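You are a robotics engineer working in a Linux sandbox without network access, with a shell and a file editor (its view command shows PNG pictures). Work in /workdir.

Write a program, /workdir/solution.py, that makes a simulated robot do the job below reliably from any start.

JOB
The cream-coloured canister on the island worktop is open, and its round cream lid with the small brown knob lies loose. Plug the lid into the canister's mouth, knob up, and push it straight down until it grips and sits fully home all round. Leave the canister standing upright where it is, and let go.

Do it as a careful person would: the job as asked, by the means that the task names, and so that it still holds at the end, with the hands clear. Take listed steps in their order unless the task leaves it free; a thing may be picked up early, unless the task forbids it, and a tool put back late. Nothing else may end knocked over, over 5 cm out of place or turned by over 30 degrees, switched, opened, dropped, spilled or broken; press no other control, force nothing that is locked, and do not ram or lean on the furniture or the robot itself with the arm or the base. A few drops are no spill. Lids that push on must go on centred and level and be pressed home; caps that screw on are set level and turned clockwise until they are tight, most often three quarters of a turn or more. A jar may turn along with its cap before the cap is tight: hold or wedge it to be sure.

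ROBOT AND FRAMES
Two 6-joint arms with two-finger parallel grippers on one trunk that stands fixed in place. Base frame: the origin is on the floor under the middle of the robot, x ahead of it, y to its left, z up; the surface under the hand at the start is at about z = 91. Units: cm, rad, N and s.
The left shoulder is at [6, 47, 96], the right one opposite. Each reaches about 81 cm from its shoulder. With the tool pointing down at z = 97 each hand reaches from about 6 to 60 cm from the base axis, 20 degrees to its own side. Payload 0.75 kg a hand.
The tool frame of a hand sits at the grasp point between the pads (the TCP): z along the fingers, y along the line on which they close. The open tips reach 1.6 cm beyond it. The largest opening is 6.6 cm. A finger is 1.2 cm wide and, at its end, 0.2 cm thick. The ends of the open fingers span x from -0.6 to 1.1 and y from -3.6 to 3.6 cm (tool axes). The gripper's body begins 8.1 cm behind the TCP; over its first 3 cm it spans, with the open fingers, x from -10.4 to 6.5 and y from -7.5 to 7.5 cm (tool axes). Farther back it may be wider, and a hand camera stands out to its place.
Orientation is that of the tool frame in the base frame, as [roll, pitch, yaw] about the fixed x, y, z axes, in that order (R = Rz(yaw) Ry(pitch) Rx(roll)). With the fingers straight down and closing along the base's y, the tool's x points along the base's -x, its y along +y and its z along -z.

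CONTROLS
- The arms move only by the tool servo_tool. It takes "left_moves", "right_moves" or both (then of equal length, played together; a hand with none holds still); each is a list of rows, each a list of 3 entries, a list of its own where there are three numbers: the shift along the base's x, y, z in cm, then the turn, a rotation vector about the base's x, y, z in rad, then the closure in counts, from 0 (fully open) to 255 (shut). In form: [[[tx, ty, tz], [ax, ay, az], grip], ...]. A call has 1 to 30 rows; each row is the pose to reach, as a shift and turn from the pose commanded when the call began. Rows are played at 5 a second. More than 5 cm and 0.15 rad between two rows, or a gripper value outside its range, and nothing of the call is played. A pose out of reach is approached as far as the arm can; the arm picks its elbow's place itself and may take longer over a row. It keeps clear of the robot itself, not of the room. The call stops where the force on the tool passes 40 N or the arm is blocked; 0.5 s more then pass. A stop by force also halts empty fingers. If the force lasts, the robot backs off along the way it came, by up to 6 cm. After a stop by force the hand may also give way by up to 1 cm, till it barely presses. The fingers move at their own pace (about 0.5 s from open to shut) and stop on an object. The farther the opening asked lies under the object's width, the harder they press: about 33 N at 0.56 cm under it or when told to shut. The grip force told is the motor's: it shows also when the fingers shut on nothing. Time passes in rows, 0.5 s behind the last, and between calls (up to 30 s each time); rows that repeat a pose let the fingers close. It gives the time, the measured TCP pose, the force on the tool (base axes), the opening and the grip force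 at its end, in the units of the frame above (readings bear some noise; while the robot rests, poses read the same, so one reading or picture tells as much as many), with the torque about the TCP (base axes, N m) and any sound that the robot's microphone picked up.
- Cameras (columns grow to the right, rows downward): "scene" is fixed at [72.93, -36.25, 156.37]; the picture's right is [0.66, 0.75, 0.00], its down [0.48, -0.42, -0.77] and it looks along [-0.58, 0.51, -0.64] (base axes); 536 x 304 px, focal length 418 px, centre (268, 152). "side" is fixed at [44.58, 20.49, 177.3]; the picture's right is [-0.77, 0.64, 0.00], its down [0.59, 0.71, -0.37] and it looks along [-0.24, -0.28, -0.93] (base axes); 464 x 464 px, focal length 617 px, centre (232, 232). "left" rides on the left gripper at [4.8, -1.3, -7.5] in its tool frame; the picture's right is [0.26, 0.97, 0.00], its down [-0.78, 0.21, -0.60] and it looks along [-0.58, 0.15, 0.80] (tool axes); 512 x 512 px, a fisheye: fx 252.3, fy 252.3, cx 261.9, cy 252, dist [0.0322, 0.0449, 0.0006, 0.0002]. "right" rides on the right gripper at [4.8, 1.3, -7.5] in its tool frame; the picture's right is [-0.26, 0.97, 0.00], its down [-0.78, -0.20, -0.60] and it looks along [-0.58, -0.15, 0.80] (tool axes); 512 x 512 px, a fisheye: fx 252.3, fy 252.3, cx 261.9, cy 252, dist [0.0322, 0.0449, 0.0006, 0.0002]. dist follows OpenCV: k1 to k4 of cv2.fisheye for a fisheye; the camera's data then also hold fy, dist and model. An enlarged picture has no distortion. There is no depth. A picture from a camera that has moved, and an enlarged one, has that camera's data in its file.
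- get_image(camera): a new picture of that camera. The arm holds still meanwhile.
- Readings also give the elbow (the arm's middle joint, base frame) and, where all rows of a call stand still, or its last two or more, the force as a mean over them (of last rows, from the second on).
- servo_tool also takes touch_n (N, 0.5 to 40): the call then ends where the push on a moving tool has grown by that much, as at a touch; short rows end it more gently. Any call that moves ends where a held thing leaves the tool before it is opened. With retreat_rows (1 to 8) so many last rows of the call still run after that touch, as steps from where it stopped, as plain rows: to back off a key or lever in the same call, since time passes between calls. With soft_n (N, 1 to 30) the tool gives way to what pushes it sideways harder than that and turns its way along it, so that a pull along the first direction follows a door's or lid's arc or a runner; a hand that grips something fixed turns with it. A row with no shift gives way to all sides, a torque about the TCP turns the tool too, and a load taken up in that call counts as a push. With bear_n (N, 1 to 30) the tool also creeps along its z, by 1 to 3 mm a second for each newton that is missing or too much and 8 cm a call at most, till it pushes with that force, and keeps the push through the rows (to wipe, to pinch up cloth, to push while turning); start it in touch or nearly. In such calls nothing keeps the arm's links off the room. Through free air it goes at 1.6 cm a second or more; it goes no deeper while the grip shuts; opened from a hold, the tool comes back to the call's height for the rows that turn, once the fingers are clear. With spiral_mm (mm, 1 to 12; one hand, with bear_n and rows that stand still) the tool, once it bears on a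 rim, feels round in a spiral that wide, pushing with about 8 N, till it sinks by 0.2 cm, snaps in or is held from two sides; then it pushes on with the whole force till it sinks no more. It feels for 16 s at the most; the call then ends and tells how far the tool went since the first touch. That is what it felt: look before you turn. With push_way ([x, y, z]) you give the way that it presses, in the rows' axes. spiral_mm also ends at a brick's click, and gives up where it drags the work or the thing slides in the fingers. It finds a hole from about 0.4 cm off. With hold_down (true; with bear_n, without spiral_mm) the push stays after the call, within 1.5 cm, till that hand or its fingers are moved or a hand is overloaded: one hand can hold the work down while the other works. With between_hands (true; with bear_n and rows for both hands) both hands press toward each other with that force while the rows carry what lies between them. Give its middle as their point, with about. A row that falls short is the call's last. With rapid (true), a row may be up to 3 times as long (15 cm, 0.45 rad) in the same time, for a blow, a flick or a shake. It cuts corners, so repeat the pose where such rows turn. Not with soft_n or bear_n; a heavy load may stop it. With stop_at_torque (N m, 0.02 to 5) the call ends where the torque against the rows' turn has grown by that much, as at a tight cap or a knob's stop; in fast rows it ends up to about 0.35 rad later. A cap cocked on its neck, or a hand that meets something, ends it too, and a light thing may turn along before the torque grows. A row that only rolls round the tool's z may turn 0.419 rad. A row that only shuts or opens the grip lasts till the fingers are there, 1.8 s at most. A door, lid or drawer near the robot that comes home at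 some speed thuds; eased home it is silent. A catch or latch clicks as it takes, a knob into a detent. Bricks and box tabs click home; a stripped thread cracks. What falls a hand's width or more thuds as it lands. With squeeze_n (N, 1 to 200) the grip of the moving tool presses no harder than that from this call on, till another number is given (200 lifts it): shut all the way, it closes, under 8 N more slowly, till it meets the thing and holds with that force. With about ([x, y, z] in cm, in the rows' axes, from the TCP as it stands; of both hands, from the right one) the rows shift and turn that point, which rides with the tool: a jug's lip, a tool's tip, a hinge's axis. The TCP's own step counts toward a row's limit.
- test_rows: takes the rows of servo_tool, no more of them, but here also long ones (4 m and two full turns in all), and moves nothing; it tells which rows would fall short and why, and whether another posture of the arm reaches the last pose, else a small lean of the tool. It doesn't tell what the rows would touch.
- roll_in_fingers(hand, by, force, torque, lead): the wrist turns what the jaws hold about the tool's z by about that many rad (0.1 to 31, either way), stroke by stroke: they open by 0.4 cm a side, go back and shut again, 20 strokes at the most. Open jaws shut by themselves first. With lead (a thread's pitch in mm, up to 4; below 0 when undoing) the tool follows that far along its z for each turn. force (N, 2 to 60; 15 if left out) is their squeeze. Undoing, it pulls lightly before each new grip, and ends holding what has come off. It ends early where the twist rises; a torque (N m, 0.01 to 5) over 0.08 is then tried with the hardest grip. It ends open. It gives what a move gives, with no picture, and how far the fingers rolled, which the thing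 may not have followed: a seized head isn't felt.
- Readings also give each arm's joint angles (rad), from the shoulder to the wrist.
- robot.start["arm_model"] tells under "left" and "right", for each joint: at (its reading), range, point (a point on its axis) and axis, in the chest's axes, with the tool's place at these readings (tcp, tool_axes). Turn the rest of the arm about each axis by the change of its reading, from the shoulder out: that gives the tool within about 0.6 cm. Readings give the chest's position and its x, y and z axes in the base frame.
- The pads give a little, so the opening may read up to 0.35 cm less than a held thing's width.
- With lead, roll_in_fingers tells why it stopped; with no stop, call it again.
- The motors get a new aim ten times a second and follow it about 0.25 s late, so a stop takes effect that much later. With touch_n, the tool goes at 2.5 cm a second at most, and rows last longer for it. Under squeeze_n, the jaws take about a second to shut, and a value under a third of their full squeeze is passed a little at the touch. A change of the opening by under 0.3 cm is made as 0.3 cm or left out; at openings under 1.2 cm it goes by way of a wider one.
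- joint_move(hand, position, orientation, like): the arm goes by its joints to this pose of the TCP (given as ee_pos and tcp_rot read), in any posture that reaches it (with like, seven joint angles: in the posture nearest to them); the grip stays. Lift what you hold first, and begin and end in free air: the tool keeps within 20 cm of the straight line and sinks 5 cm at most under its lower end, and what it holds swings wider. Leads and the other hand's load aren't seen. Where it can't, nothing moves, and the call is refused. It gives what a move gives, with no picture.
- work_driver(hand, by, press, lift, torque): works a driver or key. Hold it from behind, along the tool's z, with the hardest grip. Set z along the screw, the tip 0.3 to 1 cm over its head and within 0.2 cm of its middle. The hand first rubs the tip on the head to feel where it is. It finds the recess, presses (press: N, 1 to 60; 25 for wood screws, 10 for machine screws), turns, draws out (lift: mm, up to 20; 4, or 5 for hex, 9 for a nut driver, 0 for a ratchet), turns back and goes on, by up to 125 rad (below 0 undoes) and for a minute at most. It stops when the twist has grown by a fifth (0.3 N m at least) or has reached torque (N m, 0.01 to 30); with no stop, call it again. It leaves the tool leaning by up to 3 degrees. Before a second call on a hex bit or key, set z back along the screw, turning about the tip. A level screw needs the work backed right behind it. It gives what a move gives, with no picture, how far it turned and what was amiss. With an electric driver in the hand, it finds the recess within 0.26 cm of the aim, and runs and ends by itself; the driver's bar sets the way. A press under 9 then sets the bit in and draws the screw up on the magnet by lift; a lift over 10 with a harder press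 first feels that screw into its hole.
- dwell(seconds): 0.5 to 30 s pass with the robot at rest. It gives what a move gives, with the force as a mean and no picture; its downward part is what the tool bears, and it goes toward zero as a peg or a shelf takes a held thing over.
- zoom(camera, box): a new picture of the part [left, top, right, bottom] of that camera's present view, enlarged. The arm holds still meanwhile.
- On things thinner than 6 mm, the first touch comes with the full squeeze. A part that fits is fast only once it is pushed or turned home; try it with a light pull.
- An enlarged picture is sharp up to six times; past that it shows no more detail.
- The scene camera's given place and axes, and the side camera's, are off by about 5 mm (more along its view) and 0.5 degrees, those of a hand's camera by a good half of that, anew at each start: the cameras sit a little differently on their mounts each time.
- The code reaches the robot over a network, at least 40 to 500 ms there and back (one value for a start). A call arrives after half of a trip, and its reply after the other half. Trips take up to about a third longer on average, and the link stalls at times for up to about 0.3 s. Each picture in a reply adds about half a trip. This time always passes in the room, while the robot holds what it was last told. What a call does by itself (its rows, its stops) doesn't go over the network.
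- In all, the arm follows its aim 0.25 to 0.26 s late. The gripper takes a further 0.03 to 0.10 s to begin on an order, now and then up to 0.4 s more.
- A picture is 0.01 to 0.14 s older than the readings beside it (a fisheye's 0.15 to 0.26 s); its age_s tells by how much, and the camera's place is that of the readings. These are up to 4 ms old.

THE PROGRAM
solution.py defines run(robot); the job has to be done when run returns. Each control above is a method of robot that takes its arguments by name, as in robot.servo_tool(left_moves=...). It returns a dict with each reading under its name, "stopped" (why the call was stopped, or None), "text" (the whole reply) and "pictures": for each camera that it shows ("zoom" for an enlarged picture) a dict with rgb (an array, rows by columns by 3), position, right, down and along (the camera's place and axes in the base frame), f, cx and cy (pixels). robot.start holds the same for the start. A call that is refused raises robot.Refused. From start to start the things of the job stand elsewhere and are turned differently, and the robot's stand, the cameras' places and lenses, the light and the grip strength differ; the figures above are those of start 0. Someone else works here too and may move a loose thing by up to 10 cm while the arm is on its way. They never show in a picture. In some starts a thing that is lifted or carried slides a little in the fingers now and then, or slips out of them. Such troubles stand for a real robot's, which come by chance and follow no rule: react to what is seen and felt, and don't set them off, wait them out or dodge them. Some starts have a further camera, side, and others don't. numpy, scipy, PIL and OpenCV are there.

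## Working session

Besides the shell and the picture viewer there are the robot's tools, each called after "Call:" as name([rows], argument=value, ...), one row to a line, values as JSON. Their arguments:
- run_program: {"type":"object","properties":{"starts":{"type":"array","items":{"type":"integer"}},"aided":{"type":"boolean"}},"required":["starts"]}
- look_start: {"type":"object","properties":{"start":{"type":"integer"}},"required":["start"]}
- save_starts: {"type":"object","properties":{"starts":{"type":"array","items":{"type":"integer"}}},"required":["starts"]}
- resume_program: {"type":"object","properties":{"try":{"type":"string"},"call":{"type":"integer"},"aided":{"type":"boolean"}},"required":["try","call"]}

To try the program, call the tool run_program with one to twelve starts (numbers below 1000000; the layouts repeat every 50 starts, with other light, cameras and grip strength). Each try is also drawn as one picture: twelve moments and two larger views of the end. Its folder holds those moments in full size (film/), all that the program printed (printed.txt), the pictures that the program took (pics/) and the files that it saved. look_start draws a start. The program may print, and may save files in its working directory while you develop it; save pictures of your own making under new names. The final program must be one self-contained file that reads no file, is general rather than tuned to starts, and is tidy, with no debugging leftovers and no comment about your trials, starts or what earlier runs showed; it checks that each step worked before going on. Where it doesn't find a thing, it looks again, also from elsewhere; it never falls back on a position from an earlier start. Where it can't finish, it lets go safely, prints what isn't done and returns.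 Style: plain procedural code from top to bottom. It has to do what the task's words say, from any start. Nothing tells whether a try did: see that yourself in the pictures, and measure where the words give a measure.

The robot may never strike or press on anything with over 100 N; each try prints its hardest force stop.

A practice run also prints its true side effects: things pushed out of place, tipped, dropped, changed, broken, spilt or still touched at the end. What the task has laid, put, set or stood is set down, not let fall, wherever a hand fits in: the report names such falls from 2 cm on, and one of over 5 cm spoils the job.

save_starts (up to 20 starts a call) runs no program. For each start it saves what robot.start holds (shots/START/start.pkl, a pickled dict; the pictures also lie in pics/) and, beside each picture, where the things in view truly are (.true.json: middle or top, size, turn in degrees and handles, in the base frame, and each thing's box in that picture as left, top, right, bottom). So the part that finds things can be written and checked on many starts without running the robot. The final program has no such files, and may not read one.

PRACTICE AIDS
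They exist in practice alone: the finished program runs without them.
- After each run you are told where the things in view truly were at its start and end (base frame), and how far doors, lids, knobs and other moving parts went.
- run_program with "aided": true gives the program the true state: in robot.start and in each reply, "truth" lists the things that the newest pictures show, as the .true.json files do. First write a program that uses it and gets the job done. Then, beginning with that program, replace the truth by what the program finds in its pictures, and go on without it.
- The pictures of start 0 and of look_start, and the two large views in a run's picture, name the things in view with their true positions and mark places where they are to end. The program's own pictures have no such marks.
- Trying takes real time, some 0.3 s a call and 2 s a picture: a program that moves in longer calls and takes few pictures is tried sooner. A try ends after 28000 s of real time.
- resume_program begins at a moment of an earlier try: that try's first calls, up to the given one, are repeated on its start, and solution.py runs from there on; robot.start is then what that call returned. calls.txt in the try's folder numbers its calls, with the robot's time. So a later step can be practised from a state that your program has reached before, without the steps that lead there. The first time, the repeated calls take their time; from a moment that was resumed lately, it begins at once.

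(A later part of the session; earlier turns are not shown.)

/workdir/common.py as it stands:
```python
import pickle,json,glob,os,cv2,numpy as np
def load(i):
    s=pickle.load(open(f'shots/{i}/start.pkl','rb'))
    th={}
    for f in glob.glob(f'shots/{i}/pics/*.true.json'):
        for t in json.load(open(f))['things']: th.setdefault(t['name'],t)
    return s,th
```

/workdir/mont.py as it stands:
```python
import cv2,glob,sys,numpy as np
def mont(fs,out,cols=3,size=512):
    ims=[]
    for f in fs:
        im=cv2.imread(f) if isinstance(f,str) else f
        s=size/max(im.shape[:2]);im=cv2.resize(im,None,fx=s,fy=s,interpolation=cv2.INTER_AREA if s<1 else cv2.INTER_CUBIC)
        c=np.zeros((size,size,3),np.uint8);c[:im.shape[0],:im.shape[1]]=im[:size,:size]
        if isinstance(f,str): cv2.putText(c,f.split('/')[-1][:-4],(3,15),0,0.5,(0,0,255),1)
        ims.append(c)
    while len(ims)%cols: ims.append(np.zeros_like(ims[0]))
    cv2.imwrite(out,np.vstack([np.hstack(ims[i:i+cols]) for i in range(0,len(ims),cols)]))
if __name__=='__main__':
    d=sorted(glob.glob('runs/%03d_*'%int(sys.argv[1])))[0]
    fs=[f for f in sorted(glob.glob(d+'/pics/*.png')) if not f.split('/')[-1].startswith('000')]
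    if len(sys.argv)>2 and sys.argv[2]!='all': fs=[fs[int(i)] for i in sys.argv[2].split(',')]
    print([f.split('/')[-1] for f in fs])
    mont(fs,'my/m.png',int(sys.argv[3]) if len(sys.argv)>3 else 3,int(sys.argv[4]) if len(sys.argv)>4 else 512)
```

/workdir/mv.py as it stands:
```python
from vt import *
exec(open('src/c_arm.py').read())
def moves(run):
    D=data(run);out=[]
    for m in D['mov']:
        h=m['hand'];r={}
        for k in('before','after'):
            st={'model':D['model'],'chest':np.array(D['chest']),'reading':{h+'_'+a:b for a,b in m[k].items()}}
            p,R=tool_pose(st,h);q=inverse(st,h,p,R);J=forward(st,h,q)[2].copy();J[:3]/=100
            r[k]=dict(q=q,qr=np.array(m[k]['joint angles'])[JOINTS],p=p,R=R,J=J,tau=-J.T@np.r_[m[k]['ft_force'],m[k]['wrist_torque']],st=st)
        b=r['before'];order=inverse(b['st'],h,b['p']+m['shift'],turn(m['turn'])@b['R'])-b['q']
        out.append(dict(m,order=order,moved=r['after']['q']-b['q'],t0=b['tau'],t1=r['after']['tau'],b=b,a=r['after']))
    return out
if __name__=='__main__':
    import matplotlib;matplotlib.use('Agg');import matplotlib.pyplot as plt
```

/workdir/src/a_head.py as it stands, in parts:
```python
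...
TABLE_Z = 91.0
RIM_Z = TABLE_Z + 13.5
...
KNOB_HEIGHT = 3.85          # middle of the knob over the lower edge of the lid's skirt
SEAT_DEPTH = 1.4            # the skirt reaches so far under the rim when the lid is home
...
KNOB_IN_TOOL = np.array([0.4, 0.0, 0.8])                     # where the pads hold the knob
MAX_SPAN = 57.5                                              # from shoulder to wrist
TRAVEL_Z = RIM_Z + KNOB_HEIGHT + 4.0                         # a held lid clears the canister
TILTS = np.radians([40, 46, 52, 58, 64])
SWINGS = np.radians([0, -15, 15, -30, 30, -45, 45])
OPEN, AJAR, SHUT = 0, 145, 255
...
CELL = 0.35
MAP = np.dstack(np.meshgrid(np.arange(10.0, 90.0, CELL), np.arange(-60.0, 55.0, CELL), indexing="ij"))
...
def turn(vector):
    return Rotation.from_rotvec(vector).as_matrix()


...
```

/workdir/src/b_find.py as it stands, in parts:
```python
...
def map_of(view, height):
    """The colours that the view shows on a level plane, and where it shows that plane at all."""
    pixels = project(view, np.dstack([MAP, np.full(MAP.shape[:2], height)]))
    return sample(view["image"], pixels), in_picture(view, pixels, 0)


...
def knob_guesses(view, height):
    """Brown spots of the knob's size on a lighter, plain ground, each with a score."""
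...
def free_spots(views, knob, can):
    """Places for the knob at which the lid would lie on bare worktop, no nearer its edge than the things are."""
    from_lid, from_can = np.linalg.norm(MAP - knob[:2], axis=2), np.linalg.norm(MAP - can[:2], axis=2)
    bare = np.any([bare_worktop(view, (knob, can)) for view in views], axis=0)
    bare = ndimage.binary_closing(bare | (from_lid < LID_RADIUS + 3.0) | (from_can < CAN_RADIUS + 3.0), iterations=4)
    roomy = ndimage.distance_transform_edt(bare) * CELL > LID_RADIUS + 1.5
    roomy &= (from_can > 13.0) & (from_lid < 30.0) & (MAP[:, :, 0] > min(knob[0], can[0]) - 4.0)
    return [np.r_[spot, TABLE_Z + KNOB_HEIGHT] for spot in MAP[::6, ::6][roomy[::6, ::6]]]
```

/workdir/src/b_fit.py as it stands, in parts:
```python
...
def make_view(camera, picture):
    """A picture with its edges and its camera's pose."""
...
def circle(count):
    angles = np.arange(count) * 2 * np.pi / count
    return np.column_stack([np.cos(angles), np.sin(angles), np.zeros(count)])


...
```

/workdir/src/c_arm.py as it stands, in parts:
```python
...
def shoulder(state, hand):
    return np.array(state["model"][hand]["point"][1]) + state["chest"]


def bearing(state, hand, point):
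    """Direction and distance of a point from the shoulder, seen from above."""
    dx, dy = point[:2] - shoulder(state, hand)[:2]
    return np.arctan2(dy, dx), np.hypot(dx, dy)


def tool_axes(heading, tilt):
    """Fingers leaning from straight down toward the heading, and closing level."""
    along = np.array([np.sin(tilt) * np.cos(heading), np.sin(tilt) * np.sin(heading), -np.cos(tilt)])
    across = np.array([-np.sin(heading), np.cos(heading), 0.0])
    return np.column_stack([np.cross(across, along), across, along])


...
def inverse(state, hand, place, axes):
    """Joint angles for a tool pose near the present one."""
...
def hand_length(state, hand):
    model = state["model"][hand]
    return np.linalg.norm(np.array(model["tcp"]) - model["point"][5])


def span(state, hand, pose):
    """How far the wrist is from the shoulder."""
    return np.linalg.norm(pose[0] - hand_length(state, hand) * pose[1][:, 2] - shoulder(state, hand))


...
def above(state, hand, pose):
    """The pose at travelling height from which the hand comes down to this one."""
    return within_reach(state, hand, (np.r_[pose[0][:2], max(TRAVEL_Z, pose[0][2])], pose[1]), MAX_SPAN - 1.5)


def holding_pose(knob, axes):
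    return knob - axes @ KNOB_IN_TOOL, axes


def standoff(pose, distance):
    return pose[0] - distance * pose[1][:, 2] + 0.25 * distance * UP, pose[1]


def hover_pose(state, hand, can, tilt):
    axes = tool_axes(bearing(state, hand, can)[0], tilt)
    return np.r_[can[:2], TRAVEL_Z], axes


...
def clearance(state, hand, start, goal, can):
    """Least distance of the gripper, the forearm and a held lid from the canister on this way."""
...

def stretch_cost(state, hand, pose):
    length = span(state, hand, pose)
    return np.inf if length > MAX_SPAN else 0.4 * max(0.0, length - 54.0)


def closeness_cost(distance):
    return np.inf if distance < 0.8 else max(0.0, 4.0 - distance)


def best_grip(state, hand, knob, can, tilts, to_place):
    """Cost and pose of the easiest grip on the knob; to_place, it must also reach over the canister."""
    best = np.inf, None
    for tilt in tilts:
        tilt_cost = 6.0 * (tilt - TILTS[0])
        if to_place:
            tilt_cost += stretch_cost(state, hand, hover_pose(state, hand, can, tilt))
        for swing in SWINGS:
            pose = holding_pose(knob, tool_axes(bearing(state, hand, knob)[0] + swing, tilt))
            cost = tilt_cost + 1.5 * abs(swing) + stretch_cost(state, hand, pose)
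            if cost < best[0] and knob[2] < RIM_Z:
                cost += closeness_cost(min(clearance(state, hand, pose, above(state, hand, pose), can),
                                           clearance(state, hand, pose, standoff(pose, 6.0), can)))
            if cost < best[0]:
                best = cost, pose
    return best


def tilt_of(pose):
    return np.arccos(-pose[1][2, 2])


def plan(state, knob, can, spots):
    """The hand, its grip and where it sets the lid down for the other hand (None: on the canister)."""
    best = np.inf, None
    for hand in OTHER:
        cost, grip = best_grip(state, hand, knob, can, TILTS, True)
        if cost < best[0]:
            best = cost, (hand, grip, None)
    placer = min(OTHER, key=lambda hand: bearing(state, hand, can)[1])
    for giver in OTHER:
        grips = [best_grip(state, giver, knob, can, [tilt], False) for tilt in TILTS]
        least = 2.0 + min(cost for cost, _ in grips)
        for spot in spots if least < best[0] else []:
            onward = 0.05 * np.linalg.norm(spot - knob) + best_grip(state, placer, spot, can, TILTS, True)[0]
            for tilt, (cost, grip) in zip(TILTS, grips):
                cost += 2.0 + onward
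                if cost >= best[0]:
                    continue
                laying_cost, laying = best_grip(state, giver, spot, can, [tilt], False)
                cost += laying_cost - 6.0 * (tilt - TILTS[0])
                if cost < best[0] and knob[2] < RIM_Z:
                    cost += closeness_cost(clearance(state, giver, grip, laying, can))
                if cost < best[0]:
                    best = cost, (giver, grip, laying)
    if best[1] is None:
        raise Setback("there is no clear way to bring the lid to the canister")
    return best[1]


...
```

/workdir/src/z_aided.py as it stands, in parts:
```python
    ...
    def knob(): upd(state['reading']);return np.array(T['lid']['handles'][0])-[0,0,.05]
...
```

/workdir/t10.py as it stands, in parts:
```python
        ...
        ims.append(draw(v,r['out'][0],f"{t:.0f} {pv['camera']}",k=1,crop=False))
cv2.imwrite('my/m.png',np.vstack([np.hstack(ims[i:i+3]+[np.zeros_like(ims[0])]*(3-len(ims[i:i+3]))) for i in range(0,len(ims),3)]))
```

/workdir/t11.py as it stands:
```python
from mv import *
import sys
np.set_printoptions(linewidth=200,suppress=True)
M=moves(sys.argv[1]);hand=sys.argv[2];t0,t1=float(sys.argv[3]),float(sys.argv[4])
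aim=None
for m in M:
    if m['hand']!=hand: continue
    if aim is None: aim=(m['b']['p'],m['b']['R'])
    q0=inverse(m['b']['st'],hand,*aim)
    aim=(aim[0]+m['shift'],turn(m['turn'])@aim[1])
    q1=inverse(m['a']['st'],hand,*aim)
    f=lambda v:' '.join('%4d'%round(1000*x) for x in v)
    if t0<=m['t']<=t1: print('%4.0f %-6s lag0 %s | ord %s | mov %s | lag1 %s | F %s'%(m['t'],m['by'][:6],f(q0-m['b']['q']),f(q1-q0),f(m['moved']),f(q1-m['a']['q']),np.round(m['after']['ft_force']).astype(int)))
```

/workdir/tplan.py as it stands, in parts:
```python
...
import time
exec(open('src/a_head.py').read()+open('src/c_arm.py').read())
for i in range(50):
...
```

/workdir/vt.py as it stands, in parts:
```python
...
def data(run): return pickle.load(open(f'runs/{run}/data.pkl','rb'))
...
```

```bash
cd /workdir && cat > t12.py <<'E'
from mv import *
import sys
M=moves(sys.argv[1]);hand=sys.argv[2];t0,t1=float(sys.argv[3]),float(sys.argv[4])
aim=None;prev=None
for m in M:
    if m['hand']!=hand: continue
    f=lambda v:' '.join('%4d'%round(1000*x) for x in v)
    if t0<=m['t']<=t1: print('%4.0f %-6s creep %s | ord %s | read %s | ik-read %s | q5 %.2f'%(m['t'],m['by'][:6],f(m['b']['qr']-prev),f(m['order']),f(m['a']['qr']-m['b']['qr']),f(m['a']['q']-m['a']['qr']),m['a']['qr'][4]))
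    prev=m['a']['qr']
E
python3 t12.py 013_start18 left 21 56
```

```text
  23 nudge  creep    0    0    3   -2   -6    0 | ord   13   82  -97  -20   -5   23 | read   12   68  -80  -22   -7   22 | ik-read    0    0    1   -1    0    2 | q5 0.70
  24 nudge  creep    0    0    0    0    0    0 | ord    0   12   -9    5    8    0 | read    2   10   -7    0    0    4 | ik-read    1    0   -2   -2    3    2 | q5 0.70
  25 nudge  creep    0    0    0    0    0    0 | ord   -5    0   14    3    2   -7 | read    0    4   -2    3    6   -2 | ik-read    0   -1    1    0   -1   -1 | q5 0.71
  28 nudge  creep    0    0    0    0    0    0 | ord    5   58  -30   -7  -42    0 | read   -2   49   -7   -5  -42   -7 | ik-read    0    0    0    2   -1   -1 | q5 0.67
  29 nudge  creep    0    0    0    0    0    0 | ord    3    8  -12   -3    7   11 | read    2   14  -19    0    5    5 | ik-read    1    0    0    1    0   -1 | q5 0.67
  30 nudge  creep    0    0    0    0    0    0 | ord    0  -24   17    0    0    6 | read    4    1   -2   -7    3   19 | ik-read   -1    1   -1    1    1    0 | q5 0.68
  33 nudge  creep    0    0    0    0    0    0 | ord   -6   36  -15    7  -23  -14 | read    0   14   -3    2   -8   -1 | ik-read   -1    0   -1    1    0   -2 | q5 0.67
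  34 nudge  creep    0    0    0    0    0    0 | ord   -3   12    8    4  -12  -11 | read   -6   11   -2   12  -21  -26 | ik-read    0   -2    2    1   -1   -1 | q5 0.65
  37 nudge  creep    0    0    2    0   -2    0 | ord    5  -25   12   -8    7   14 | read    0    0    7   -3    9    6 | ik-read    1    0   -1   -2    0    2 | q5 0.65
  38 nudge  creep    0    0    0    0    0    0 | ord    2  -13    2    0    0    0 | read    2   -2    5    0   -2    7 | ik-read    0    0    1    2    0   -2 | q5 0.65
  40 nudge  creep    0    0    2   -2    0    0 | ord   -5   -8  -17   -3    3    0 | read    0   -2   -9   -5    5    2 | ik-read    1    1   -1    0    0   -1 | q5 0.66
  41 nudge  creep    0    0    0    0    0    0 | ord   -3   -7   10    7   -7    0 | read   -2   -1   -2    7  -10   -7 | ik-read    1   -2    1   -3   -1    3 | q5 0.65
  44 nudge  creep    0   -2    2    0   -2    0 | ord    5    0    0   -8   11    7 | read    0   -2    2   -2    4    0 | ik-read    1    0   -1   -3   -1    4 | q5 0.65
  44 nudge  creep    0    0    0    0    0    0 | ord    2    0    0    0    7    0 | read    4    0    1   -9   13    9 | ik-read    0   -1    0    1    2    0 | q5 0.66
  47 nudge  creep    0   -2    0    0    2    0 | ord   -5   22  -16    7   -8    0 | read    0    0  -12   12   -2   -2 | ik-read   -1    0   -1   -2    2    3 | q5 0.66
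  48 nudge  creep    0    0    0    0    0    0 | ord   -2   11   14   -6   -9   -6 | read   -4    0    2    0   -8   -2 | ik-read    1   -1    0   -1    1    1 | q5 0.65
  51 nudge  creep    0    0    3   -3    0    0 | ord    5    6    4    0    0    0 | read    0    0   14   -2  -11   -5 | ik-read    1    2   -2    1    3   -1 | q5 0.64
  52 nudge  creep    0    0    0    0    0    0 | ord    3    3  -17    0   10    6 | read    2    0  -12    0   14    4 | ik-read    0    1    0    2    0   -2 | q5 0.66
  55 set_gr creep    0    0   -2    0    0    0 | ord    0    0    0    0    0    0 | read    2    2    0    2    2    3 | ik-read   -1    0   -1    1    1   -2 | q5 0.66
```

```bash
cd /workdir && cat > t13.py <<'E'
from mv import *
import sys
for run in sys.argv[1:]:
  M=moves(run)
  for hand in ('left','right'):
    aim=None;segs=[[]]
    for m in M:
        if m['hand']!=hand: continue
        if aim is None: aim=(m['b']['p'],m['b']['R'])
        aim=(aim[0]+m['shift'],turn(m['turn'])@aim[1])
        lag=inverse(m['a']['st'],hand,*aim)-m['a']['q']
        if m['by']=='travel': segs.append([])
        if m['by']=='nudge': segs[-1].append((lag,m['moved'],m['t'],m['a']['p']))
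    for s in segs:
        if len(s)<7: continue
        L=np.array([x[0] for x in s])*1e3;V=np.array([x[1] for x in s])*1e3
        out=[]
        for j in range(6):
            p=L[V[:,j]>3.5,j];n=L[V[:,j]<-3.5,j]
            out.append('%4.0f(%d,%d)±%.0f'%((np.median(p)-np.median(n))/2,len(p),len(n),np.r_[p-np.median(p),n-np.median(n)].std()) if len(p) and len(n) else '   -  [%3.0f]'%(np.ptp(L[:,j])/2))
        print(run,hand,'t%.0f'%s[0][2],s[-1][3].round(0),len(s),' '.join(out))
E
python3 t13.py 013_start0 013_start18 013_start41
```

```text
013_start0 left t61 [ 41.  -8. 109.] 16    -  [  6]  -41(1,2)±111 -150(7,4)±293    4(9,5)±31  -49(3,10)±172    4(4,8)±31
013_start18 left t23 [54.  6. 99.] 20    3(1,1)±0    -  [ 28]    8(3,10)±5    0(6,7)±3    1(9,7)±5    1(8,7)±6
013_start18 left t62 [46.  9. 97.] 10    1(1,2)±1    -  [ 27]    9(5,2)±3   -4(3,6)±11    3(3,5)±5   -4(6,3)±12
013_start18 right t298 [48.  7. 95.] 10    -  [  6]    -  [ 18]   11(1,6)±15   -1(6,3)±8    2(2,4)±2    0(3,6)±10
013_start18 right t344 [ 48. -10. 108.] 12    3(2,3)±2    -  [ 22]    4(7,2)±11    0(7,4)±16    1(3,8)±4   -1(4,7)±15
013_start41 right t20 [51. 10. 95.] 16    2(1,2)±1    -  [ 22]    8(4,7)±3  -10(7,6)±17    3(6,5)±4   -5(6,8)±19
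013_start41 right t75 [ 62. -17. 108.] 13    -  [  4]    -  [ 15]    5(6,4)±2   -9(7,4)±12   -1(2,6)±4   -5(4,7)±14
```

```bash
cd /workdir && cut -c1-150 runs/013_start0/log.txt | sed -n 14,50p; python3 t11.py 013_start0 left 40 66 | cut -c1-175; cat t8.py
```

```text
36 set_grip left [39.48, 12.03, 95.49] F [4.3, -4.4, -0.6] w 2.0  | L[40.0, 12.0, 93.2]/0 C[41.3, -8.8]/0
40 rise left [39.32, 12.1, 98.74] F [-1.8, -3.1, -10.1] w 2.0  | L[39.7, 12.0, 96.5]/1 C[41.3, -8.8]/0
41  fit_can [ 41.1  -8.5 104.5] [ 41.18  -8.28 104.5 ] [('scene', 1), ('side', 1)] | L[39.8, 11.9, 96.6]/1 C[41.3, -8.8]/0
44 rise left [39.84, 11.64, 112.14] F [0.2, -1.7, -9.6] w 2.0  | L[40.2, 11.5, 109.9]/1 C[41.3, -8.8]/0
46 rise right [32.08, -42.25, 117.5] F [3.6, 0.0, 1.7] w 6.59  | L[34.9, 2.1, 111.7]/3 C[41.3, -8.8]/0
51  fit_can [ 41.2  -8.3 104.5] [ 41.1   -8.21 104.5 ] [('right', 1), ('scene', 1), ('side', 1)] | L[34.9, 1.9, 111.9]/3 C[41.3, -8.8]/0
57 carry_over left [41.03, -7.63, 112.15] F [-13.2, 21.5, -10.6] w 2.0  | L[41.4, -7.7, 109.8]/3 C[41.3, -8.8]/0
58  watch gap 3.15 off 1.10 lean 3.5 err [-0.05 -0.    0.05] 32/92/98/88 65/86/98/93 54/56/0/56 | L[41.5, -7.8, 109.8]/3 C[41.3, -8.8]/0
62  watch gap 3.01 off 0.06 lean 0.6 err [-0.06 -0.05  0.01] 36/91/98/87 65/87/98/93 47/49/33/68 | L[41.4, -8.8, 109.7]/0 C[41.3, -8.8]/0
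65  watch gap 0.99 off 0.18 lean 3.5 err [-0.03 -0.05  0.08] 40/85/98/88 68/88/98/89 44/48/0/48 | L[41.4, -8.8, 107.6]/3 C[41.3, -8.8]/0
71  watch gap 1.03 off 0.09 lean 0.4 err [-0.04  0.04  0.03] 27/84/97/87 81/88/98/90 16/48/0/45 | L[41.4, -8.8, 107.7]/0 C[41.3, -8.8]/0
74  watch gap 0.65 off 0.17 lean 0.7 err [ 0.01 -0.03  0.05] 32/83/95/88 77/84/98/97 9/48/0/44 | L[41.1, -8.8, 107.3]/0 C[41.3, -8.8]/0
79  watch gap 1.26 off 0.02 lean 0.8 err [-0.01  0.01  0.06] 37/82/98/87 75/85/98/93 16/47/0/45 | L[41.3, -8.8, 107.9]/1 C[41.3, -8.8]/0
83  watch gap 0.78 off 0.06 lean 0.8 err [ 0.03 -0.    0.18] 42/83/97/88 77/81/96/95 20/42/0/45 | L[41.3, -8.8, 107.3]/1 C[41.3, -8.8]/0
86  watch gap 0.00 off 0.13 lean 2.3 err [-0.03  0.03  0.1 ] 23/61/0/91 47/74/0/96 13/40/0/55 | L[41.2, -8.8, 106.6]/1 C[41.3, -8.8]/0
92  watch gap -0.48 off 0.10 lean 2.2 err [0.04 0.07 0.02] 28/60/0/90 45/77/0/97 9/40/0/44 | L[41.2, -8.7, 106.2]/1 C[41.3, -8.8]/0
96  watch gap -0.46 off 0.03 lean 2.7 err [-0.02  0.08 -0.07] 23/59/0/77 42/79/0/98 9/40/0/44 | L[41.3, -8.8, 106.3]/1 C[41.3, -8.8]/0
100  watch gap -0.98 off 0.04 lean 2.9 err [ 0.01 -0.01  0.02] 18/55/0/89 42/79/0/98 12/43/0/50 | L[41.3, -8.7, 105.7]/1 C[41.3, -8.8]/0
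106 HEARD snap | L[41.3, -8.8, 105.3]/0 C[41.3, -8.8]/0
108 press_home left [40.88, -8.38, 107.73] F [-4.1, 6.0, -2.4] w 1.96 snap | L[41.2, -8.6, 105.3]/1 C[41.2, -8.7]/1
110 set_grip left [40.87, -8.37, 107.74] F [-3.6, 4.8, -2.9] w 2.89 snap | L[41.3, -8.8, 105.3]/0 C[41.3, -8.8]/0
114 set_grip left [41.0, -8.46, 108.68] F [-5.2, 7.9, -3.1] w 6.59 snap | L[41.3, -8.8, 105.3]/0 C[41.3, -8.8]/0
116 let_go left [38.44, -3.61, 113.45] F [11.7, -19.1, 4.6] w 6.59 snap | L[41.3, -8.8, 105.3]/0 C[41.3, -8.8]/0
117  watch gap -1.45 off 0.06 lean 0.2 err [-0.01 -0.06 -0.05] 51/54/0/89 91/84/0/94 98/69/0/81 | L[41.3, -8.8, 105.3]/0 C[41.3, -8.8]/0
  44 travel lag0   33  338 -1976 -340 1552  282 | ord   -4   -3 -121   16  132   -9 | mov    0 -132 -321 -263  447  264 | lag1   28  467 -1776  -61 1237    9 | F [  0  -2 -10]
  46 travel lag0   28  467 -1776  -61 1237    9 | ord  190 -144  422    9 -303    6 | mov  195  112 -163    2    5   -7 | lag1   24  211 -1192  -54  928   22 | F [-8 14 -9]
  55 nudge  lag0   21  211 -1191  -43  931   11 | ord   -5   -2   26    5    1   -5 | mov   -3   18   15   28   -7  -33 | lag1   19  191 -1181  -66  939   38 | F [ 0 -3  7]
  57 travel lag0   19  191 -1181  -66  939   38 | ord   -8  203  -20   10 -158    0 | mov   -3  424 -600  -12  196   10 | lag1   14  -31 -601  -44  586   28 | F [-13  22 -11]
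  61 nudge  lag0   13  -31 -599  -43  585   28 | ord   -3   42  -54   28   19   39 | mov   -1   34  -54   48   23    3 | lag1   11  -23 -599  -64  582   64 | F [-15  22 -11]
  64 nudge  lag0   10  -24 -599  -60  583   60 | ord    4  -28   45   -2  -27    8 | mov   -1   -1   50   14  -44   -6 | lag1   15  -51 -604  -77  599   74 | F [ 10 -16   7]
from vt import *
exec(open('src/c_arm.py').read())
for i in range(50):
    s,T=load(i);V=[make_view(p,FIX) for p in s['pictures'].values()];names=list(s['pictures'])
    can=np.r_[T['canister']['centre'][:2],RIM_Z]
    G=sorted([g for v,n in zip(V,names) if n[0]=='s' for g in knob_guesses(v,94.85)],key=lambda g:-g[0])
    knob=np.r_[T['lid']['centre'][:2],94.85] if 'lid' in T else G[0][1]
    sp=free_spots(V,knob,can)
    st={'reading':s,'model':s['arm_model'],'chest':np.array(s['chest position'])}
    o=f"{i} lid {knob[:2].round()} can {can[:2].round()} g {[ (int(g[0]*1000),int(np.linalg.norm(g[1]-knob))) for g in G[:4]]} n {len(sp)} edge {min(p[0] for p in sp)-knob[0]+16.5:.0f}"
    t=time.time()
    try:
        h,g,l=plan(st,knob,can,sp);o+=f" {h} {np.degrees(tilt_of(g)):.0f} {l and l[0][:2].round()}"
        if l:
            k=l[0]+l[1]@KNOB_IN_TOOL;h,g,l=plan(st,k,can,sp);o+=f" -> {h} {np.degrees(tilt_of(g)):.0f} {l and l[0][:2].round()}"
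    except Setback: o+=' FAIL'
    print(o,'%.0fs'%(time.time()-t),np.round(s['left_ee_pos']),np.round(s['right_ee_pos']))
```

```bash
cd /workdir && python3 t11.py 013_start0 left 32 41 | cut -c1-175; python3 - <<'E'
from mv import *
for m in moves('013_start0'):
    if 35<m['t']<45: print(round(m['t'],1),m['by'],m['n'],m['shift'].round(1),m['turn'].round(2),m['b']['p'],m['a']['p'],m['a']['qr'])
E
ls runs/013_start0; grep -n "" runs/013_start0/calls.txt | sed -n 48,62p | cut -c1-260
```

```text
  36 set_gr lag0   16    5   -8  185  -15 -175 | ord    0    0    0    0    0    0 | mov    3    0    2   31   -1  -27 | lag1   14    5  -10  155  -14 -148 | F [ 4 -4 -1]
  38 travel lag0   14    5  -10  155  -14 -148 | ord    0 -226 -351 -413  587  399 | mov   -3  -63  -43  182  130 -188 | lag1   16 -158 -318 -440  443  439 | F [ -2  -3 -10]
  39 nudge  lag0   16 -158 -318 -440  443  439 | ord    5   52 -527   33  450  -48 | mov   -4   -8   -9   82   18  -86 | lag1   25  -98 -836 -490  875  476 | F [ -3  -4 -10]
  40 nudge  lag0   25  -98 -836 -490  875  476 | ord    7  432 -1142    1  681  -46 | mov   -1   -3   -1  -74    4   73 | lag1   33  338 -1977 -415 1552  357 | F [ -2  -3 -10]
36.2 set_grip 3 [0. 0. 0.] [0. 0. 0.] [39.54 12.02 95.54] [39.48 12.03 95.49] [ 0.815  0.086  2.187  0.141 -0.148 -0.124]
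37.6 travel 8 [-0.   0.  16.9] [-0. -0.  0.] [39.48 12.03 95.49] [39.24 12.05 98.12] [ 0.813  0.023  2.143  0.358 -0.019 -0.346]
38.7 nudge 21 [ 0.2 -0.1 14.3] [-0.02 -0.02  0.01] [39.24 12.05 98.12] [39.31 12.06 98.61] [ 8.100e-01  1.600e-02  2.135e+00  3.870e-01 -2.000e-03 -3.800e-01]
39.6 nudge 20 [ 0.2 -0.  13.8] [-0.02 -0.02  0.02] [39.31 12.06 98.61] [39.32 12.1  98.74] [ 0.808  0.012  2.133  0.386  0.003 -0.379]
44.4 travel 6 [ 0.  -0.  13.5] [-0.  0. -0.] [39.34 12.06 98.81] [ 39.84  11.64 112.14] [ 0.808 -0.119  1.81  -0.005  0.449  0.014]
calls.txt
data.pkl
film
film.png
log.txt
pics
printed.txt
solution.py
48:48 51.0 s get_image
49:49 51.4 s get_image
50:50 51.7 s get_image
51:51 52.0 s zoom
52:52 52.4 s zoom
53:53 52.7 s zoom
54:54 54.7 s servo_tool
55:55 57.0 s servo_tool
56:56 58.2 s dwell
57:57 58.4 s zoom
58:58 58.8 s zoom
59:59 59.1 s zoom
60:60 60.8 s servo_tool
61:61 62.0 s dwell
62:62 62.2 s zoom
```

```bash
cd /workdir && python3 - <<'E'
from mv import *
np.set_printoptions(precision=3,suppress=True,linewidth=200)
D=data('013_start0')
for k,v in D['model']['left'].items(): print(k,np.array(v).tolist())
print(D['chest'])
for run in ('013_start0','013_start18','013_start41'):
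    M=moves(run)
    print(run,' '.join('%s%.0f:%.2f/%.2f'%(m['hand'][0],m['t'],m['a']['qr'][4],m['a']['qr'][3]) for m in M if m['by']=='travel' and m['t']<200))
E
```

```text
at [1.06081, 0.51033, 0.0, 0.5058, -0.00035, 2.13873, 1.05837]
range [[-3.05433, 3.05433], [-1.81514, 1.22173], [0.0, 0.0], [0.03491, 3.10669], [-3.05433, 3.05433], [-1.8326, 2.19911], [-3.05433, 3.05433]]
point [[6.0, 47.0, -4.81], [6.0, 47.0, 0.0], [6.0, 47.0, 0.0], [15.69, 29.68, 23.27], [23.99, 14.84, 33.8], [28.14, 7.42, 39.07], [28.08, 7.54, 28.59]]
axis [[0.0, 0.0, -1.0], [0.8727, 0.4882, 0.0], [0.0, 0.0, 0.0], [0.8727, 0.4882, 0.0], [-0.415, 0.7419, -0.5266], [0.8726, 0.4884, 0.0003], [0.0063, -0.0118, 0.9999]]
slides [False, False, False, False, False, False, False]
tcp [28.02, 7.65, 19.09]
tool_axes [[-1.0, 0.0014, 0.0055], [0.0015, 0.9999, 0.0118], [-0.0055, 0.0118, -0.9999]]
[0.02, 0.0, 96.01]
013_start0 r12:1.51/0.02 l17:0.47/0.06 l20:0.01/0.15 l38:-0.02/0.36 l44:0.45/-0.01 l46:0.45/-0.01 r50:0.84/-0.01 l57:0.64/-0.00 l116:0.55/0.20
013_start18 r12:1.51/0.02 l16:1.09/0.02 l20:0.72/0.02 l60:0.59/0.00 l76:0.68/-0.02 l77:0.94/-0.01 l80:1.52/-0.00 r93:0.90/-0.93 r96:0.73/-1.24 r101:0.89/-0.94 r104:0.89/-0.92 r107:0.72/-1.26 r119:0.89/-0.90 r129:0.90/-0.91 r133:0.72/-1.26 r139:0.85/-0.99 r150:0.90/-0.92 r153:0.72/-1.24 r158:0.89/-0.93 r161:0.90/-0.92 r164:0.71/-1.27 r186:0.76/-1.02 r191:0.88/-0.89
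013_start41 r13:0.51/0.03 r16:0.14/0.08 r53:0.52/0.06 r60:0.31/0.04 l65:0.87/-0.00 r72:0.43/0.00 r115:0.38/-0.01
```

```bash
cd /workdir && cat > t14.py <<'E'
from vt import *
ims=[]
for i in range(0,50,3):
    s,T=load(i);V={n:make_view(n,p) for n,p in s['pictures'].items()}
    if 'lid' not in T: continue
    can=np.r_[T['canister']['centre'][:2],RIM_Z];knob=np.r_[T['lid']['centre'][:2],94.85]
    src=open('src/b_find.py').read().replace('min(knob[0], can[0]) - 4.0','20.0');exec(src)
    sp=free_spots(list(V.values()),knob,can)
    c,sh=map_of(V['scene'],TABLE_Z);im=(c*sh[...,None]).astype(np.uint8)[:,:,::-1].copy()
    for p in sp: cv2.circle(im,(int((p[1]+60)/CELL),int((p[0]-10)/CELL)),1,(0,160,0),-1)
    for x in (20,30,40): cv2.line(im,(0,int((x-10)/CELL)),(30,int((x-10)/CELL)),(0,0,255),1)
    im=im[::-1,::-1].copy();cv2.putText(im,f"{i} {s['left_ee_pos'][0]:.0f} {s['right_ee_pos'][0]:.0f}",(3,18),0,0.6,(0,0,255),2);ims.append(im)
ims=ims[:16];cv2.imwrite('my/m.png',np.vstack([np.hstack(ims[i:i+4]) for i in range(0,len(ims)//4*4,4)]))
E
python3 t14.py
```

```text
(no output)
```

View /workdir/my/m.png

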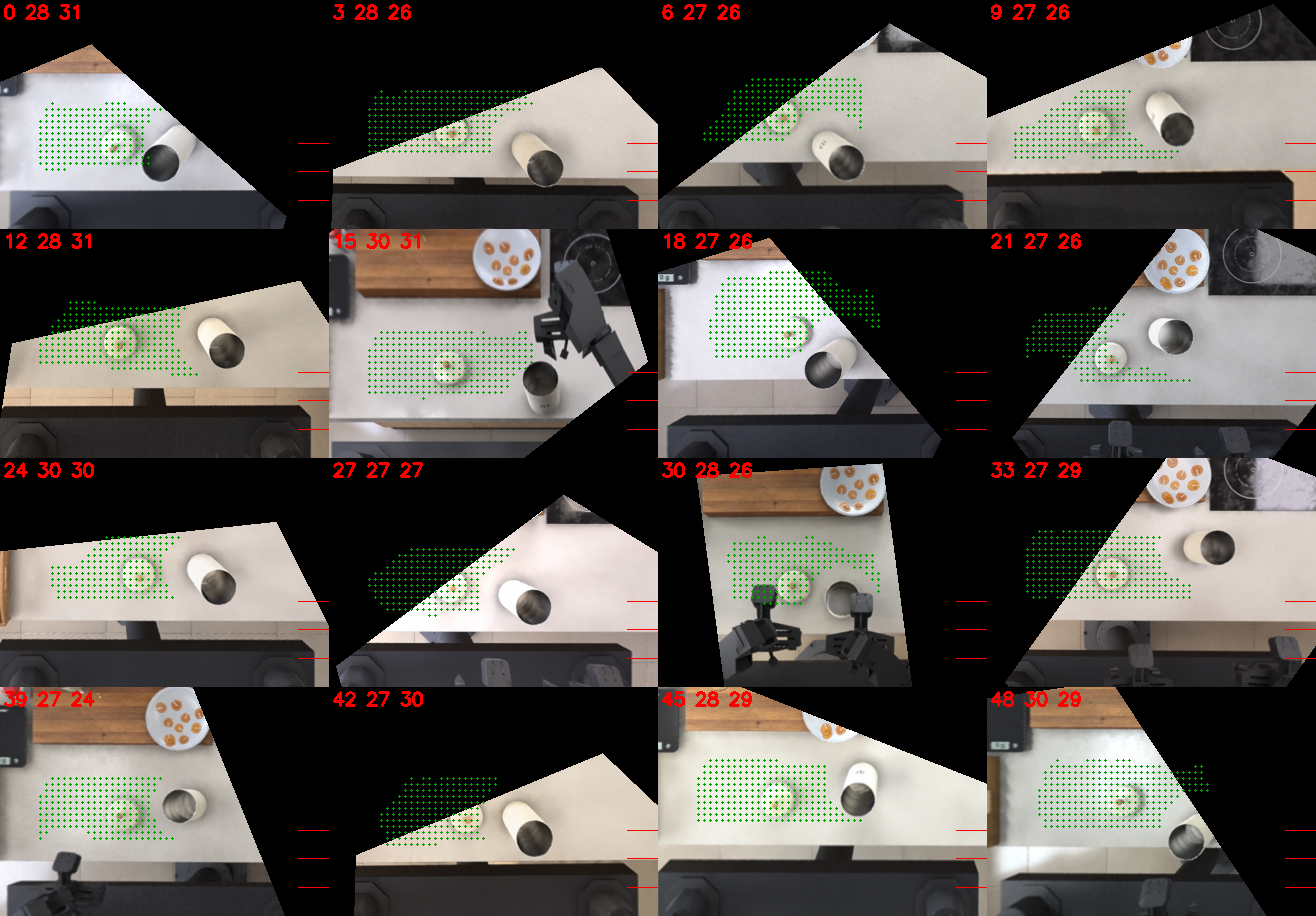

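```bash
cd /workdir && cp -r src src_013 && python3 - <<'E'
import re
p='src/c_arm.py';s=open(p).read()
s=s.replace('''def span(state, hand, pose):
    """How far the wrist is from the shoulder."""
    return np.linalg.norm(pose[0] - hand_length(state, hand) * pose[1][:, 2] - shoulder(state, hand))
''','''def to_wrist(state, hand, pose):
    return pose[0] - hand_length(state, hand) * pose[1][:, 2] - shoulder(state, hand)


def span(state, hand, pose):
    """How far the wrist is from the shoulder."""
    return np.linalg.norm(to_wrist(state, hand, pose))


def wrist_bend(state, hand, pose):
    """The least angle between forearm and fingers from this pose upward; near zero the arm can't hold a line."""
    x, y, z = to_wrist(state, hand, pose)
    slope = np.arccos(min(1.0, span(state, hand, pose) / ARM_LENGTH)) - np.arctan2(z, np.hypot(x, y))
    downward, sideways, _ = pose[1][:, 2] @ tool_axes(np.arctan2(y, x), np.pi / 2 - slope)
    return np.hypot(max(downward, 0.0), sideways) if downward > -0.2 else 0.0
''')
s=s.replace('''def stretch_cost(state, hand, pose):
    length = span(state, hand, pose)
    return np.inf if length > MAX_SPAN else 0.4 * max(0.0, length - 54.0)


def closeness_cost(distance):
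    return np.inf if distance < 0.8 else max(0.0, 4.0 - distance)
''','''def posture_cost(state, hand, pose):
    length, bend = span(state, hand, pose), wrist_bend(state, hand, pose)
    if length > MAX_SPAN or bend < MIN_BEND:
        return np.inf
    return 0.4 * max(0.0, length - 54.0) + 8.0 * max(0.0, 0.4 - bend)


def closeness_cost(distance):
    return np.inf if distance < 0.8 else 1.3 * max(0.0, 4.0 - distance)


def tilt_cost(tilt):
    return 20.0 * (tilt - BEST_TILT) ** 2


def placing_cost(state, hand, can, tilt):
    place, axes = hover_pose(state, hand, can, tilt)
    seat = np.r_[place[:2], RIM_Z + KNOB_HEIGHT - SEAT_DEPTH]
    return max(posture_cost(state, hand, (place, axes)), posture_cost(state, hand, (seat, axes)))
''')
s=s.replace('''        tilt_cost = 6.0 * (tilt - TILTS[0])
        if to_place:
            tilt_cost += stretch_cost(state, hand, hover_pose(state, hand, can, tilt))
        for swing in SWINGS:
            pose = holding_pose(knob, tool_axes(bearing(state, hand, knob)[0] + swing, tilt))
            cost = tilt_cost + 1.5 * abs(swing) + stretch_cost(state, hand, pose)
''','''        least = tilt_cost(tilt) + (placing_cost(state, hand, can, tilt) if to_place else 0.0)
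        for swing in SWINGS if least < best[0] else []:
            pose = holding_pose(knob, tool_axes(bearing(state, hand, knob)[0] + swing, tilt))
            cost = least + 1.5 * abs(swing) + posture_cost(state, hand, pose)
''')
s=s.replace("cost += laying_cost - 6.0 * (tilt - TILTS[0])","cost += laying_cost - tilt_cost(tilt)")
s=s.replace("least = 2.0 + min(","least = RELAY_COST + min(").replace("cost += 2.0 + onward","cost += RELAY_COST + onward")
open(p,'w').write(s)
p='src/a_head.py';s=open(p).read()
s=s.replace('''MAX_SPAN = 57.5                                              # from shoulder to wrist
''','''ARM_LENGTH, MAX_SPAN = 60.6, 57.5                            # from shoulder to wrist: stretched, and as used
MIN_BEND = 0.2
''').replace('''TILTS = np.radians([40, 46, 52, 58, 64])
''','''TILTS = np.radians([28, 34, 40, 46, 52, 58, 64])              # of the fingers, from straight down
BEST_TILT = np.radians(40)
RELAY_COST = 2.5                                             # of passing the lid from hand to hand by the worktop
''')
open(p,'w').write(s)
p='src/b_find.py';s=open(p).read()
s=s.replace("(MAP[:, :, 0] > min(knob[0], can[0]) - 4.0)","(MAP[:, :, 0] > knob[0] - 9.5)").replace("would lie on bare worktop, no nearer its edge than the things are.","would lie on bare worktop, well clear of the canister.")
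open(p,'w').write(s)
E
cat > t8.py <<'E'
from mv import *
for run in ('013_start0','013_start18','013_start41'):
    print(run,' '.join('%.2f/%.2f'%(m['a']['qr'][4],wrist_bend(m['a']['st'],m['hand'],(m['a']['p'],m['a']['R']))) for m in moves(run) if m['by']=='travel' and m['t']<105))
import multiprocessing as mp
def one(i):
    s,T=load(i);V=[make_view(n,p) for n,p in s['pictures'].items()];names=list(s['pictures'])
    can=np.r_[T['canister']['centre'][:2],RIM_Z]
    G=sorted([g for v,n in zip(V,names) if n[0]=='s' for g in knob_guesses(v,94.85)],key=lambda g:-g[0])
    knob=np.r_[T['lid']['centre'][:2],94.85] if 'lid' in T else G[0][1]
    sp=free_spots(V,knob,can)
    st={'reading':s,'model':s['arm_model'],'chest':np.array(s['chest position'])}
    o=f"{i} lid {knob[:2].round()} can {can[:2].round()} n {len(sp)} "
    t=time.time()
    def d(h,g,l,k):
        sw=np.degrees(np.arctan2(g[1][1,2],g[1][0,2])-bearing(st,h,k)[0])
        c=min(clearance(st,h,g,above(st,h,g),can),clearance(st,h,g,standoff(g,6.),can))
        return f" {h[0]} t{np.degrees(tilt_of(g)):.0f} s{sw:.0f} b{wrist_bend(st,h,g):.2f} sp{span(st,h,g):.0f} c{c:.1f} "+(f"@{l[0][:2].round()}" if l else f"hov {span(st,h,hover_pose(st,h,can,tilt_of(g))):.1f}")
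    try:
        h,g,l=plan(st,knob,can,sp);o+=d(h,g,l,knob)
        if l:
            k=l[0]+l[1]@KNOB_IN_TOOL;h,g,l=plan(st,k,can,sp);o+=" ->"+d(h,g,l,k)
    except Setback: o+=' FAIL'
    return o+' %.0fs'%(time.time()-t)
with mp.Pool(4) as P: print('\n'.join(P.map(one,range(50))))
E
nproc; python3 t8.py
```

```text
2
013_start0 1.51/1.00 0.47/0.46 0.01/0.03 -0.02/0.01 0.45/0.44 0.45/0.45 0.84/0.75 0.64/0.60
013_start18 1.51/1.00 1.09/0.89 0.72/0.66 0.59/0.56 0.68/0.63 0.94/0.81 1.52/1.00 0.90/0.78 0.73/0.67 0.89/0.78 0.89/0.78
013_start41 0.51/0.49 0.14/0.14 0.52/0.50 0.31/0.31 0.87/0.76 0.43/0.42
0 lid [40. 12.] can [41. -9.] n 194  r t52 s-30 b0.70 sp56 c4.2 hov 46.2 0s
1 lid [40. 22.] can [41. -4.] n 199  l t52 s-30 b0.59 sp32 c14.8 hov 53.9 0s
2 lid [55. 17.] can [ 45. -10.] n 278  l t64 s-30 b0.61 sp43 c17.6 hov 56.7 4s
3 lid [45. 12.] can [ 39. -14.] n 251  r t52 s-15 b0.56 sp57 c3.6 hov 42.1 4s
4 lid [40.  2.] can [ 45. -30.] n 264  r t40 s0 b0.52 sp49 c11.4 hov 43.2 0s
5 lid [50.  7.] can [ 42. -27.] n 280  r t52 s0 b0.43 sp55 c6.5 hov 38.3 0s
6 lid [50. 12.] can [39. -4.] n 202  l t46 s-15 b0.42 sp44 c6.6 hov 55.5 0s
7 lid [40. 12.] can [ 46. -12.] n 172  r t46 s0 b0.55 sp55 c4.8 hov 49.4 0s
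8 lid [40. 12.] can [ 34. -16.] n 184  r t52 s-15 b0.49 sp54 c3.5 hov 38.7 0s
9 lid [45. 17.] can [51. -6.] n 180  l t40 s0 b0.39 sp39 c12.9 @[39.  9.] -> r t46 s0 b0.49 sp53 c5.3 hov 55.3 2s
10 lid [45. 12.] can [ 52. -22.] n 271  r t52 s0 b0.46 sp56 c12.4 hov 46.9 0s
11 lid [50. 12.] can [ 38. -15.] n 253  l t40 s0 b0.47 sp46 c16.0 @[41. 12.] -> r t52 s-15 b0.50 sp54 c4.0 hov 41.4 5s
12 lid [50. 12.] can [ 53. -20.] n 241  l t40 s0 b0.47 sp46 c20.0 @[43.  5.] -> r t40 s0 b0.62 sp53 c9.5 hov 52.0 4s
13 lid [50. 17.] can [ 47. -19.] n 358  l t40 s0 b0.43 sp43 c22.9 @[41.  7.] -> r t40 s0 b0.63 sp54 c6.6 hov 48.9 4s
14 lid [50. 12.] can [ 49. -14.] n 235  l t40 s0 b0.47 sp46 c13.0 @[43.  9.] -> r t46 s0 b0.54 sp55 c4.5 hov 50.1 3s
15 lid [40. 12.] can [ 30. -20.] n 280  r t52 s-30 b0.70 sp56 c3.7 hov 35.1 7s
16 lid [50. 12.] can [ 47. -20.] n 236  l t40 s0 b0.47 sp46 c19.2 @[43.  5.] -> r t40 s0 b0.62 sp53 c4.5 hov 47.9 3s
17 lid [50. 12.] can [ 39. -18.] n 275  l t40 s0 b0.47 sp46 c18.5 @[41.  9.] -> r t46 s-15 b0.59 sp54 c5.3 hov 42.4 5s
18 lid [55.  7.] can [47. -9.] n 299  l t40 s0 b0.60 sp52 c4.8 @[46. 12.] -> r t52 s-15 b0.56 sp56 c3.3 hov 49.4 7s
19 lid [40. 12.] can [ 51. -18.] n 262  r t46 s0 b0.55 sp55 c12.0 hov 49.3 0s
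20 lid [50. 11.] can [ 58. -19.] n 272  l t40 s0 b0.47 sp46 c20.5 @[48.  5.] -> r t46 s0 b0.52 sp54 c10.6 hov 54.3 2s
21 lid [45. 12.] can [54. -6.] n 165  r t52 s0 b0.46 sp56 c4.7 hov 55.0 0s
22 lid [40. 12.] can [49. -8.] n 226  r t46 s0 b0.55 sp55 c4.8 hov 53.0 0s
23 lid [40. 12.] can [32. -9.] n 189  l t52 s-30 b0.57 sp38 c12.0 hov 54.3 0s
24 lid [50.  7.] can [ 52. -15.] n 182  r t52 s-15 b0.53 sp56 c5.4 hov 49.1 0s
25 lid [45.  7.] can [54. -7.] n 222  r t52 s-15 b0.46 sp53 c4.0 hov 55.1 0s
26 lid [45. 17.] can [46. -9.] n 115  l t34 s0 b0.53 sp41 c12.6 @[37. 11.] -> r t46 s0 b0.51 sp53 c4.5 hov 50.7 2s
27 lid [45. 12.] can [ 42. -10.] n 200  l t34 s0 b0.57 sp44 c8.8 @[37. 11.] -> r t46 s-15 b0.58 sp54 c4.5 hov 47.7 4s
28 lid [45. 12.] can [40. -3.] n 194  l t46 s15 b0.39 sp41 c4.3 hov 55.0 0s
29 lid [50.  7.] can [ 54. -13.] n 207  r t52 s-15 b0.53 sp56 c5.6 hov 51.7 0s
30 lid [45.  7.] can [ 39. -10.] n 192  l t58 s-30 b0.58 sp43 c6.6 hov 55.7 4s
31 lid [50. 12.] can [ 58. -18.] n 263  l t40 s0 b0.47 sp46 c19.8 @[48.  5.] -> r t46 s0 b0.52 sp54 c9.9 hov 54.7 2s
32 lid [45. 17.] can [51. -9.] n 224  l t40 s0 b0.39 sp39 c14.7 @[41.  9.] -> r t46 s0 b0.51 sp54 c4.7 hov 54.0 2s
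33 lid [50. 12.] can [ 59. -18.] n 279  r t58 s0 b0.39 sp57 c12.7 hov 51.3 3s
34 lid [55.  6.] can [ 61. -25.] n 273  l t40 s0 b0.61 sp53 c19.9 @[50.  3.] -> r t46 s0 b0.51 sp54 c14.0 hov 54.3 3s
35 lid [50.  7.] can [ 45. -26.] n 267  r t52 s0 b0.43 sp55 c7.6 hov 40.5 0s
36 lid [50. 12.] can [ 49. -24.] n 296  l t40 s0 b0.48 sp46 c23.0 @[43.  5.] -> r t40 s0 b0.62 sp53 c9.4 hov 48.0 4s
37 lid [45. 17.] can [ 57. -13.] n 215  l t40 s0 b0.39 sp39 c21.2 @[41. 12.] -> r t52 s0 b0.39 sp54 c12.8 hov 53.6 2s
38 lid [55. 12.] can [ 62. -18.] n 239  l t40 s0 b0.54 sp49 c19.2 @[48.  7.] -> r t52 s0 b0.39 sp54 c13.9 hov 55.1 2s
39 lid [45. 12.] can [ 49. -12.] n 203  r t52 s-15 b0.56 sp57 c6.4 hov 49.1 0s
40 lid [51.  7.] can [ 62. -15.] n 232  r t52 s0 b0.43 sp55 c9.5 hov 56.6 0s
41 lid [50. 12.] can [ 62. -16.] n 209  r t58 s0 b0.39 sp57 c13.2 hov 54.3 1s
42 lid [45.  7.] can [ 44. -11.] n 175  l t40 s0 b0.47 sp45 c6.0 @[37.  7.] -> r t40 s-15 b0.64 sp52 c4.8 hov 50.9 3s
43 lid [45. 12.] can [45. -3.] n 155  l t52 s-30 b0.58 sp41 c4.2 hov 55.8 0s
44 lid [50. 17.] can [41.  3.] n 260  l t40 s-15 b0.50 sp43 c4.1 hov 53.5 0s
45 lid [50. 12.] can [ 58. -17.] n 242  l t40 s0 b0.47 sp46 c18.6 @[48.  5.] -> r t46 s0 b0.52 sp54 c8.7 hov 54.4 2s
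46 lid [50. 17.] can [ 56. -10.] n 236  l t40 s0 b0.43 sp43 c15.7 @[46.  9.] -> r t52 s0 b0.41 sp54 c6.6 hov 54.3 2s
47 lid [50.  7.] can [ 44. -24.] n 262  r t52 s0 b0.43 sp55 c5.4 hov 40.4 0s
48 lid [50.  7.] can [ 40. -19.] n 270  r t52 s-15 b0.53 sp56 c3.5 hov 40.3 4s
49 lid [50.  7.] can [ 52. -26.] n 270  r t52 s0 b0.42 sp54 c10.4 hov 45.5 0s
```

```bash
cd /workdir && python3 - <<'E'
from mv import *
for run in ('013_start0','013_start18','013_start41'):
    print(run)
    for m in moves(run):
        if m['by']=='press_home': print(' ',m['shift'].round(2),(m['a']['p']-m['b']['p']).round(2),np.round(m['after']['ft_force']),round(np.linalg.norm(m['after']['ft_force'])),m['heard'],m['truth']['lid']['centre'],m['truth']['lid']['tilt'],m['truth']['canister']['centre'][:2],m['truth']['canister']['tilt'])
E
```

```text
013_start0
  [ 0.   0.  -0.5] [ 0.02 -0.03 -0.37] [  6. -10.   9.] 15 None [41.3, -8.7, 105.4] 0 [41.3, -8.8] 0
  [-0.02  0.03 -0.5 ] [-0.01 -0.05 -0.11] [ 10. -15.  12.] 22 snap [41.3, -8.8, 105.3] 0 [41.3, -8.8] 0
  [-0.01  0.08 -0.5 ] [-0.03  0.04 -0.02] [ 12. -18.  14.] 25 None [41.3, -8.8, 105.3] 0 [41.3, -8.8] 0
  [0. 0. 1.] [-0.11  0.14  0.07] [-4.  6. -2.] 8 None [41.2, -8.6, 105.3] 1 [41.2, -8.7] 1
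013_start18
  [ 0.   0.  -0.5] [-0.04 -0.02 -0.39] [2. 3. 6.] 7 None [47.3, -9.3, 105.6] 1 [47.4, -9.3] 0
  [ 0.04  0.02 -0.5 ] [ 0.04  0.03 -0.11] [1. 2. 9.] 9 None [47.4, -9.2, 105.5] 1 [47.4, -9.3] 0
  [ 0.   -0.01 -0.5 ] [ 0.07 -0.04 -0.1 ] [ 2.  2. 11.] 11 snap [47.4, -9.2, 105.3] 1 [47.4, -9.3] 0
  [-0.07  0.03 -0.5 ] [ 0.08  0.04 -0.01] [ 4.  2. 14.] 15 None [47.5, -9.2, 105.3] 1 [47.4, -9.2] 0
  [0.  0.  1.5] [-0.13 -0.12 -0.03] [-7. -8. -3.] 12 None [47.4, -9.3, 105.3] 1 [47.4, -9.3] 0
013_start41
  [ 0.   0.  -0.5] [ 0.03  0.01 -0.2 ] [5. 4. 8.] 10 None [61.9, -15.7, 105.4] 1 [61.9, -15.6] 0
  [-0.03 -0.01 -0.5 ] [ 0.03  0.03 -0.08] [ 4.  3. 10.] 11 snap [61.9, -15.6, 105.3] 1 [61.9, -15.6] 0
  [-0.06 -0.04 -0.5 ] [ 0.01 -0.03 -0.02] [10.  6. 13.] 17 None [61.9, -15.6, 105.3] 1 [61.9, -15.6] 0
  [0. 0. 1.] [-0.08 -0.06  0.02] [-5. -3. -0.] 6 None [61.8, -15.7, 105.3] 1 [61.9, -15.7] 0
```

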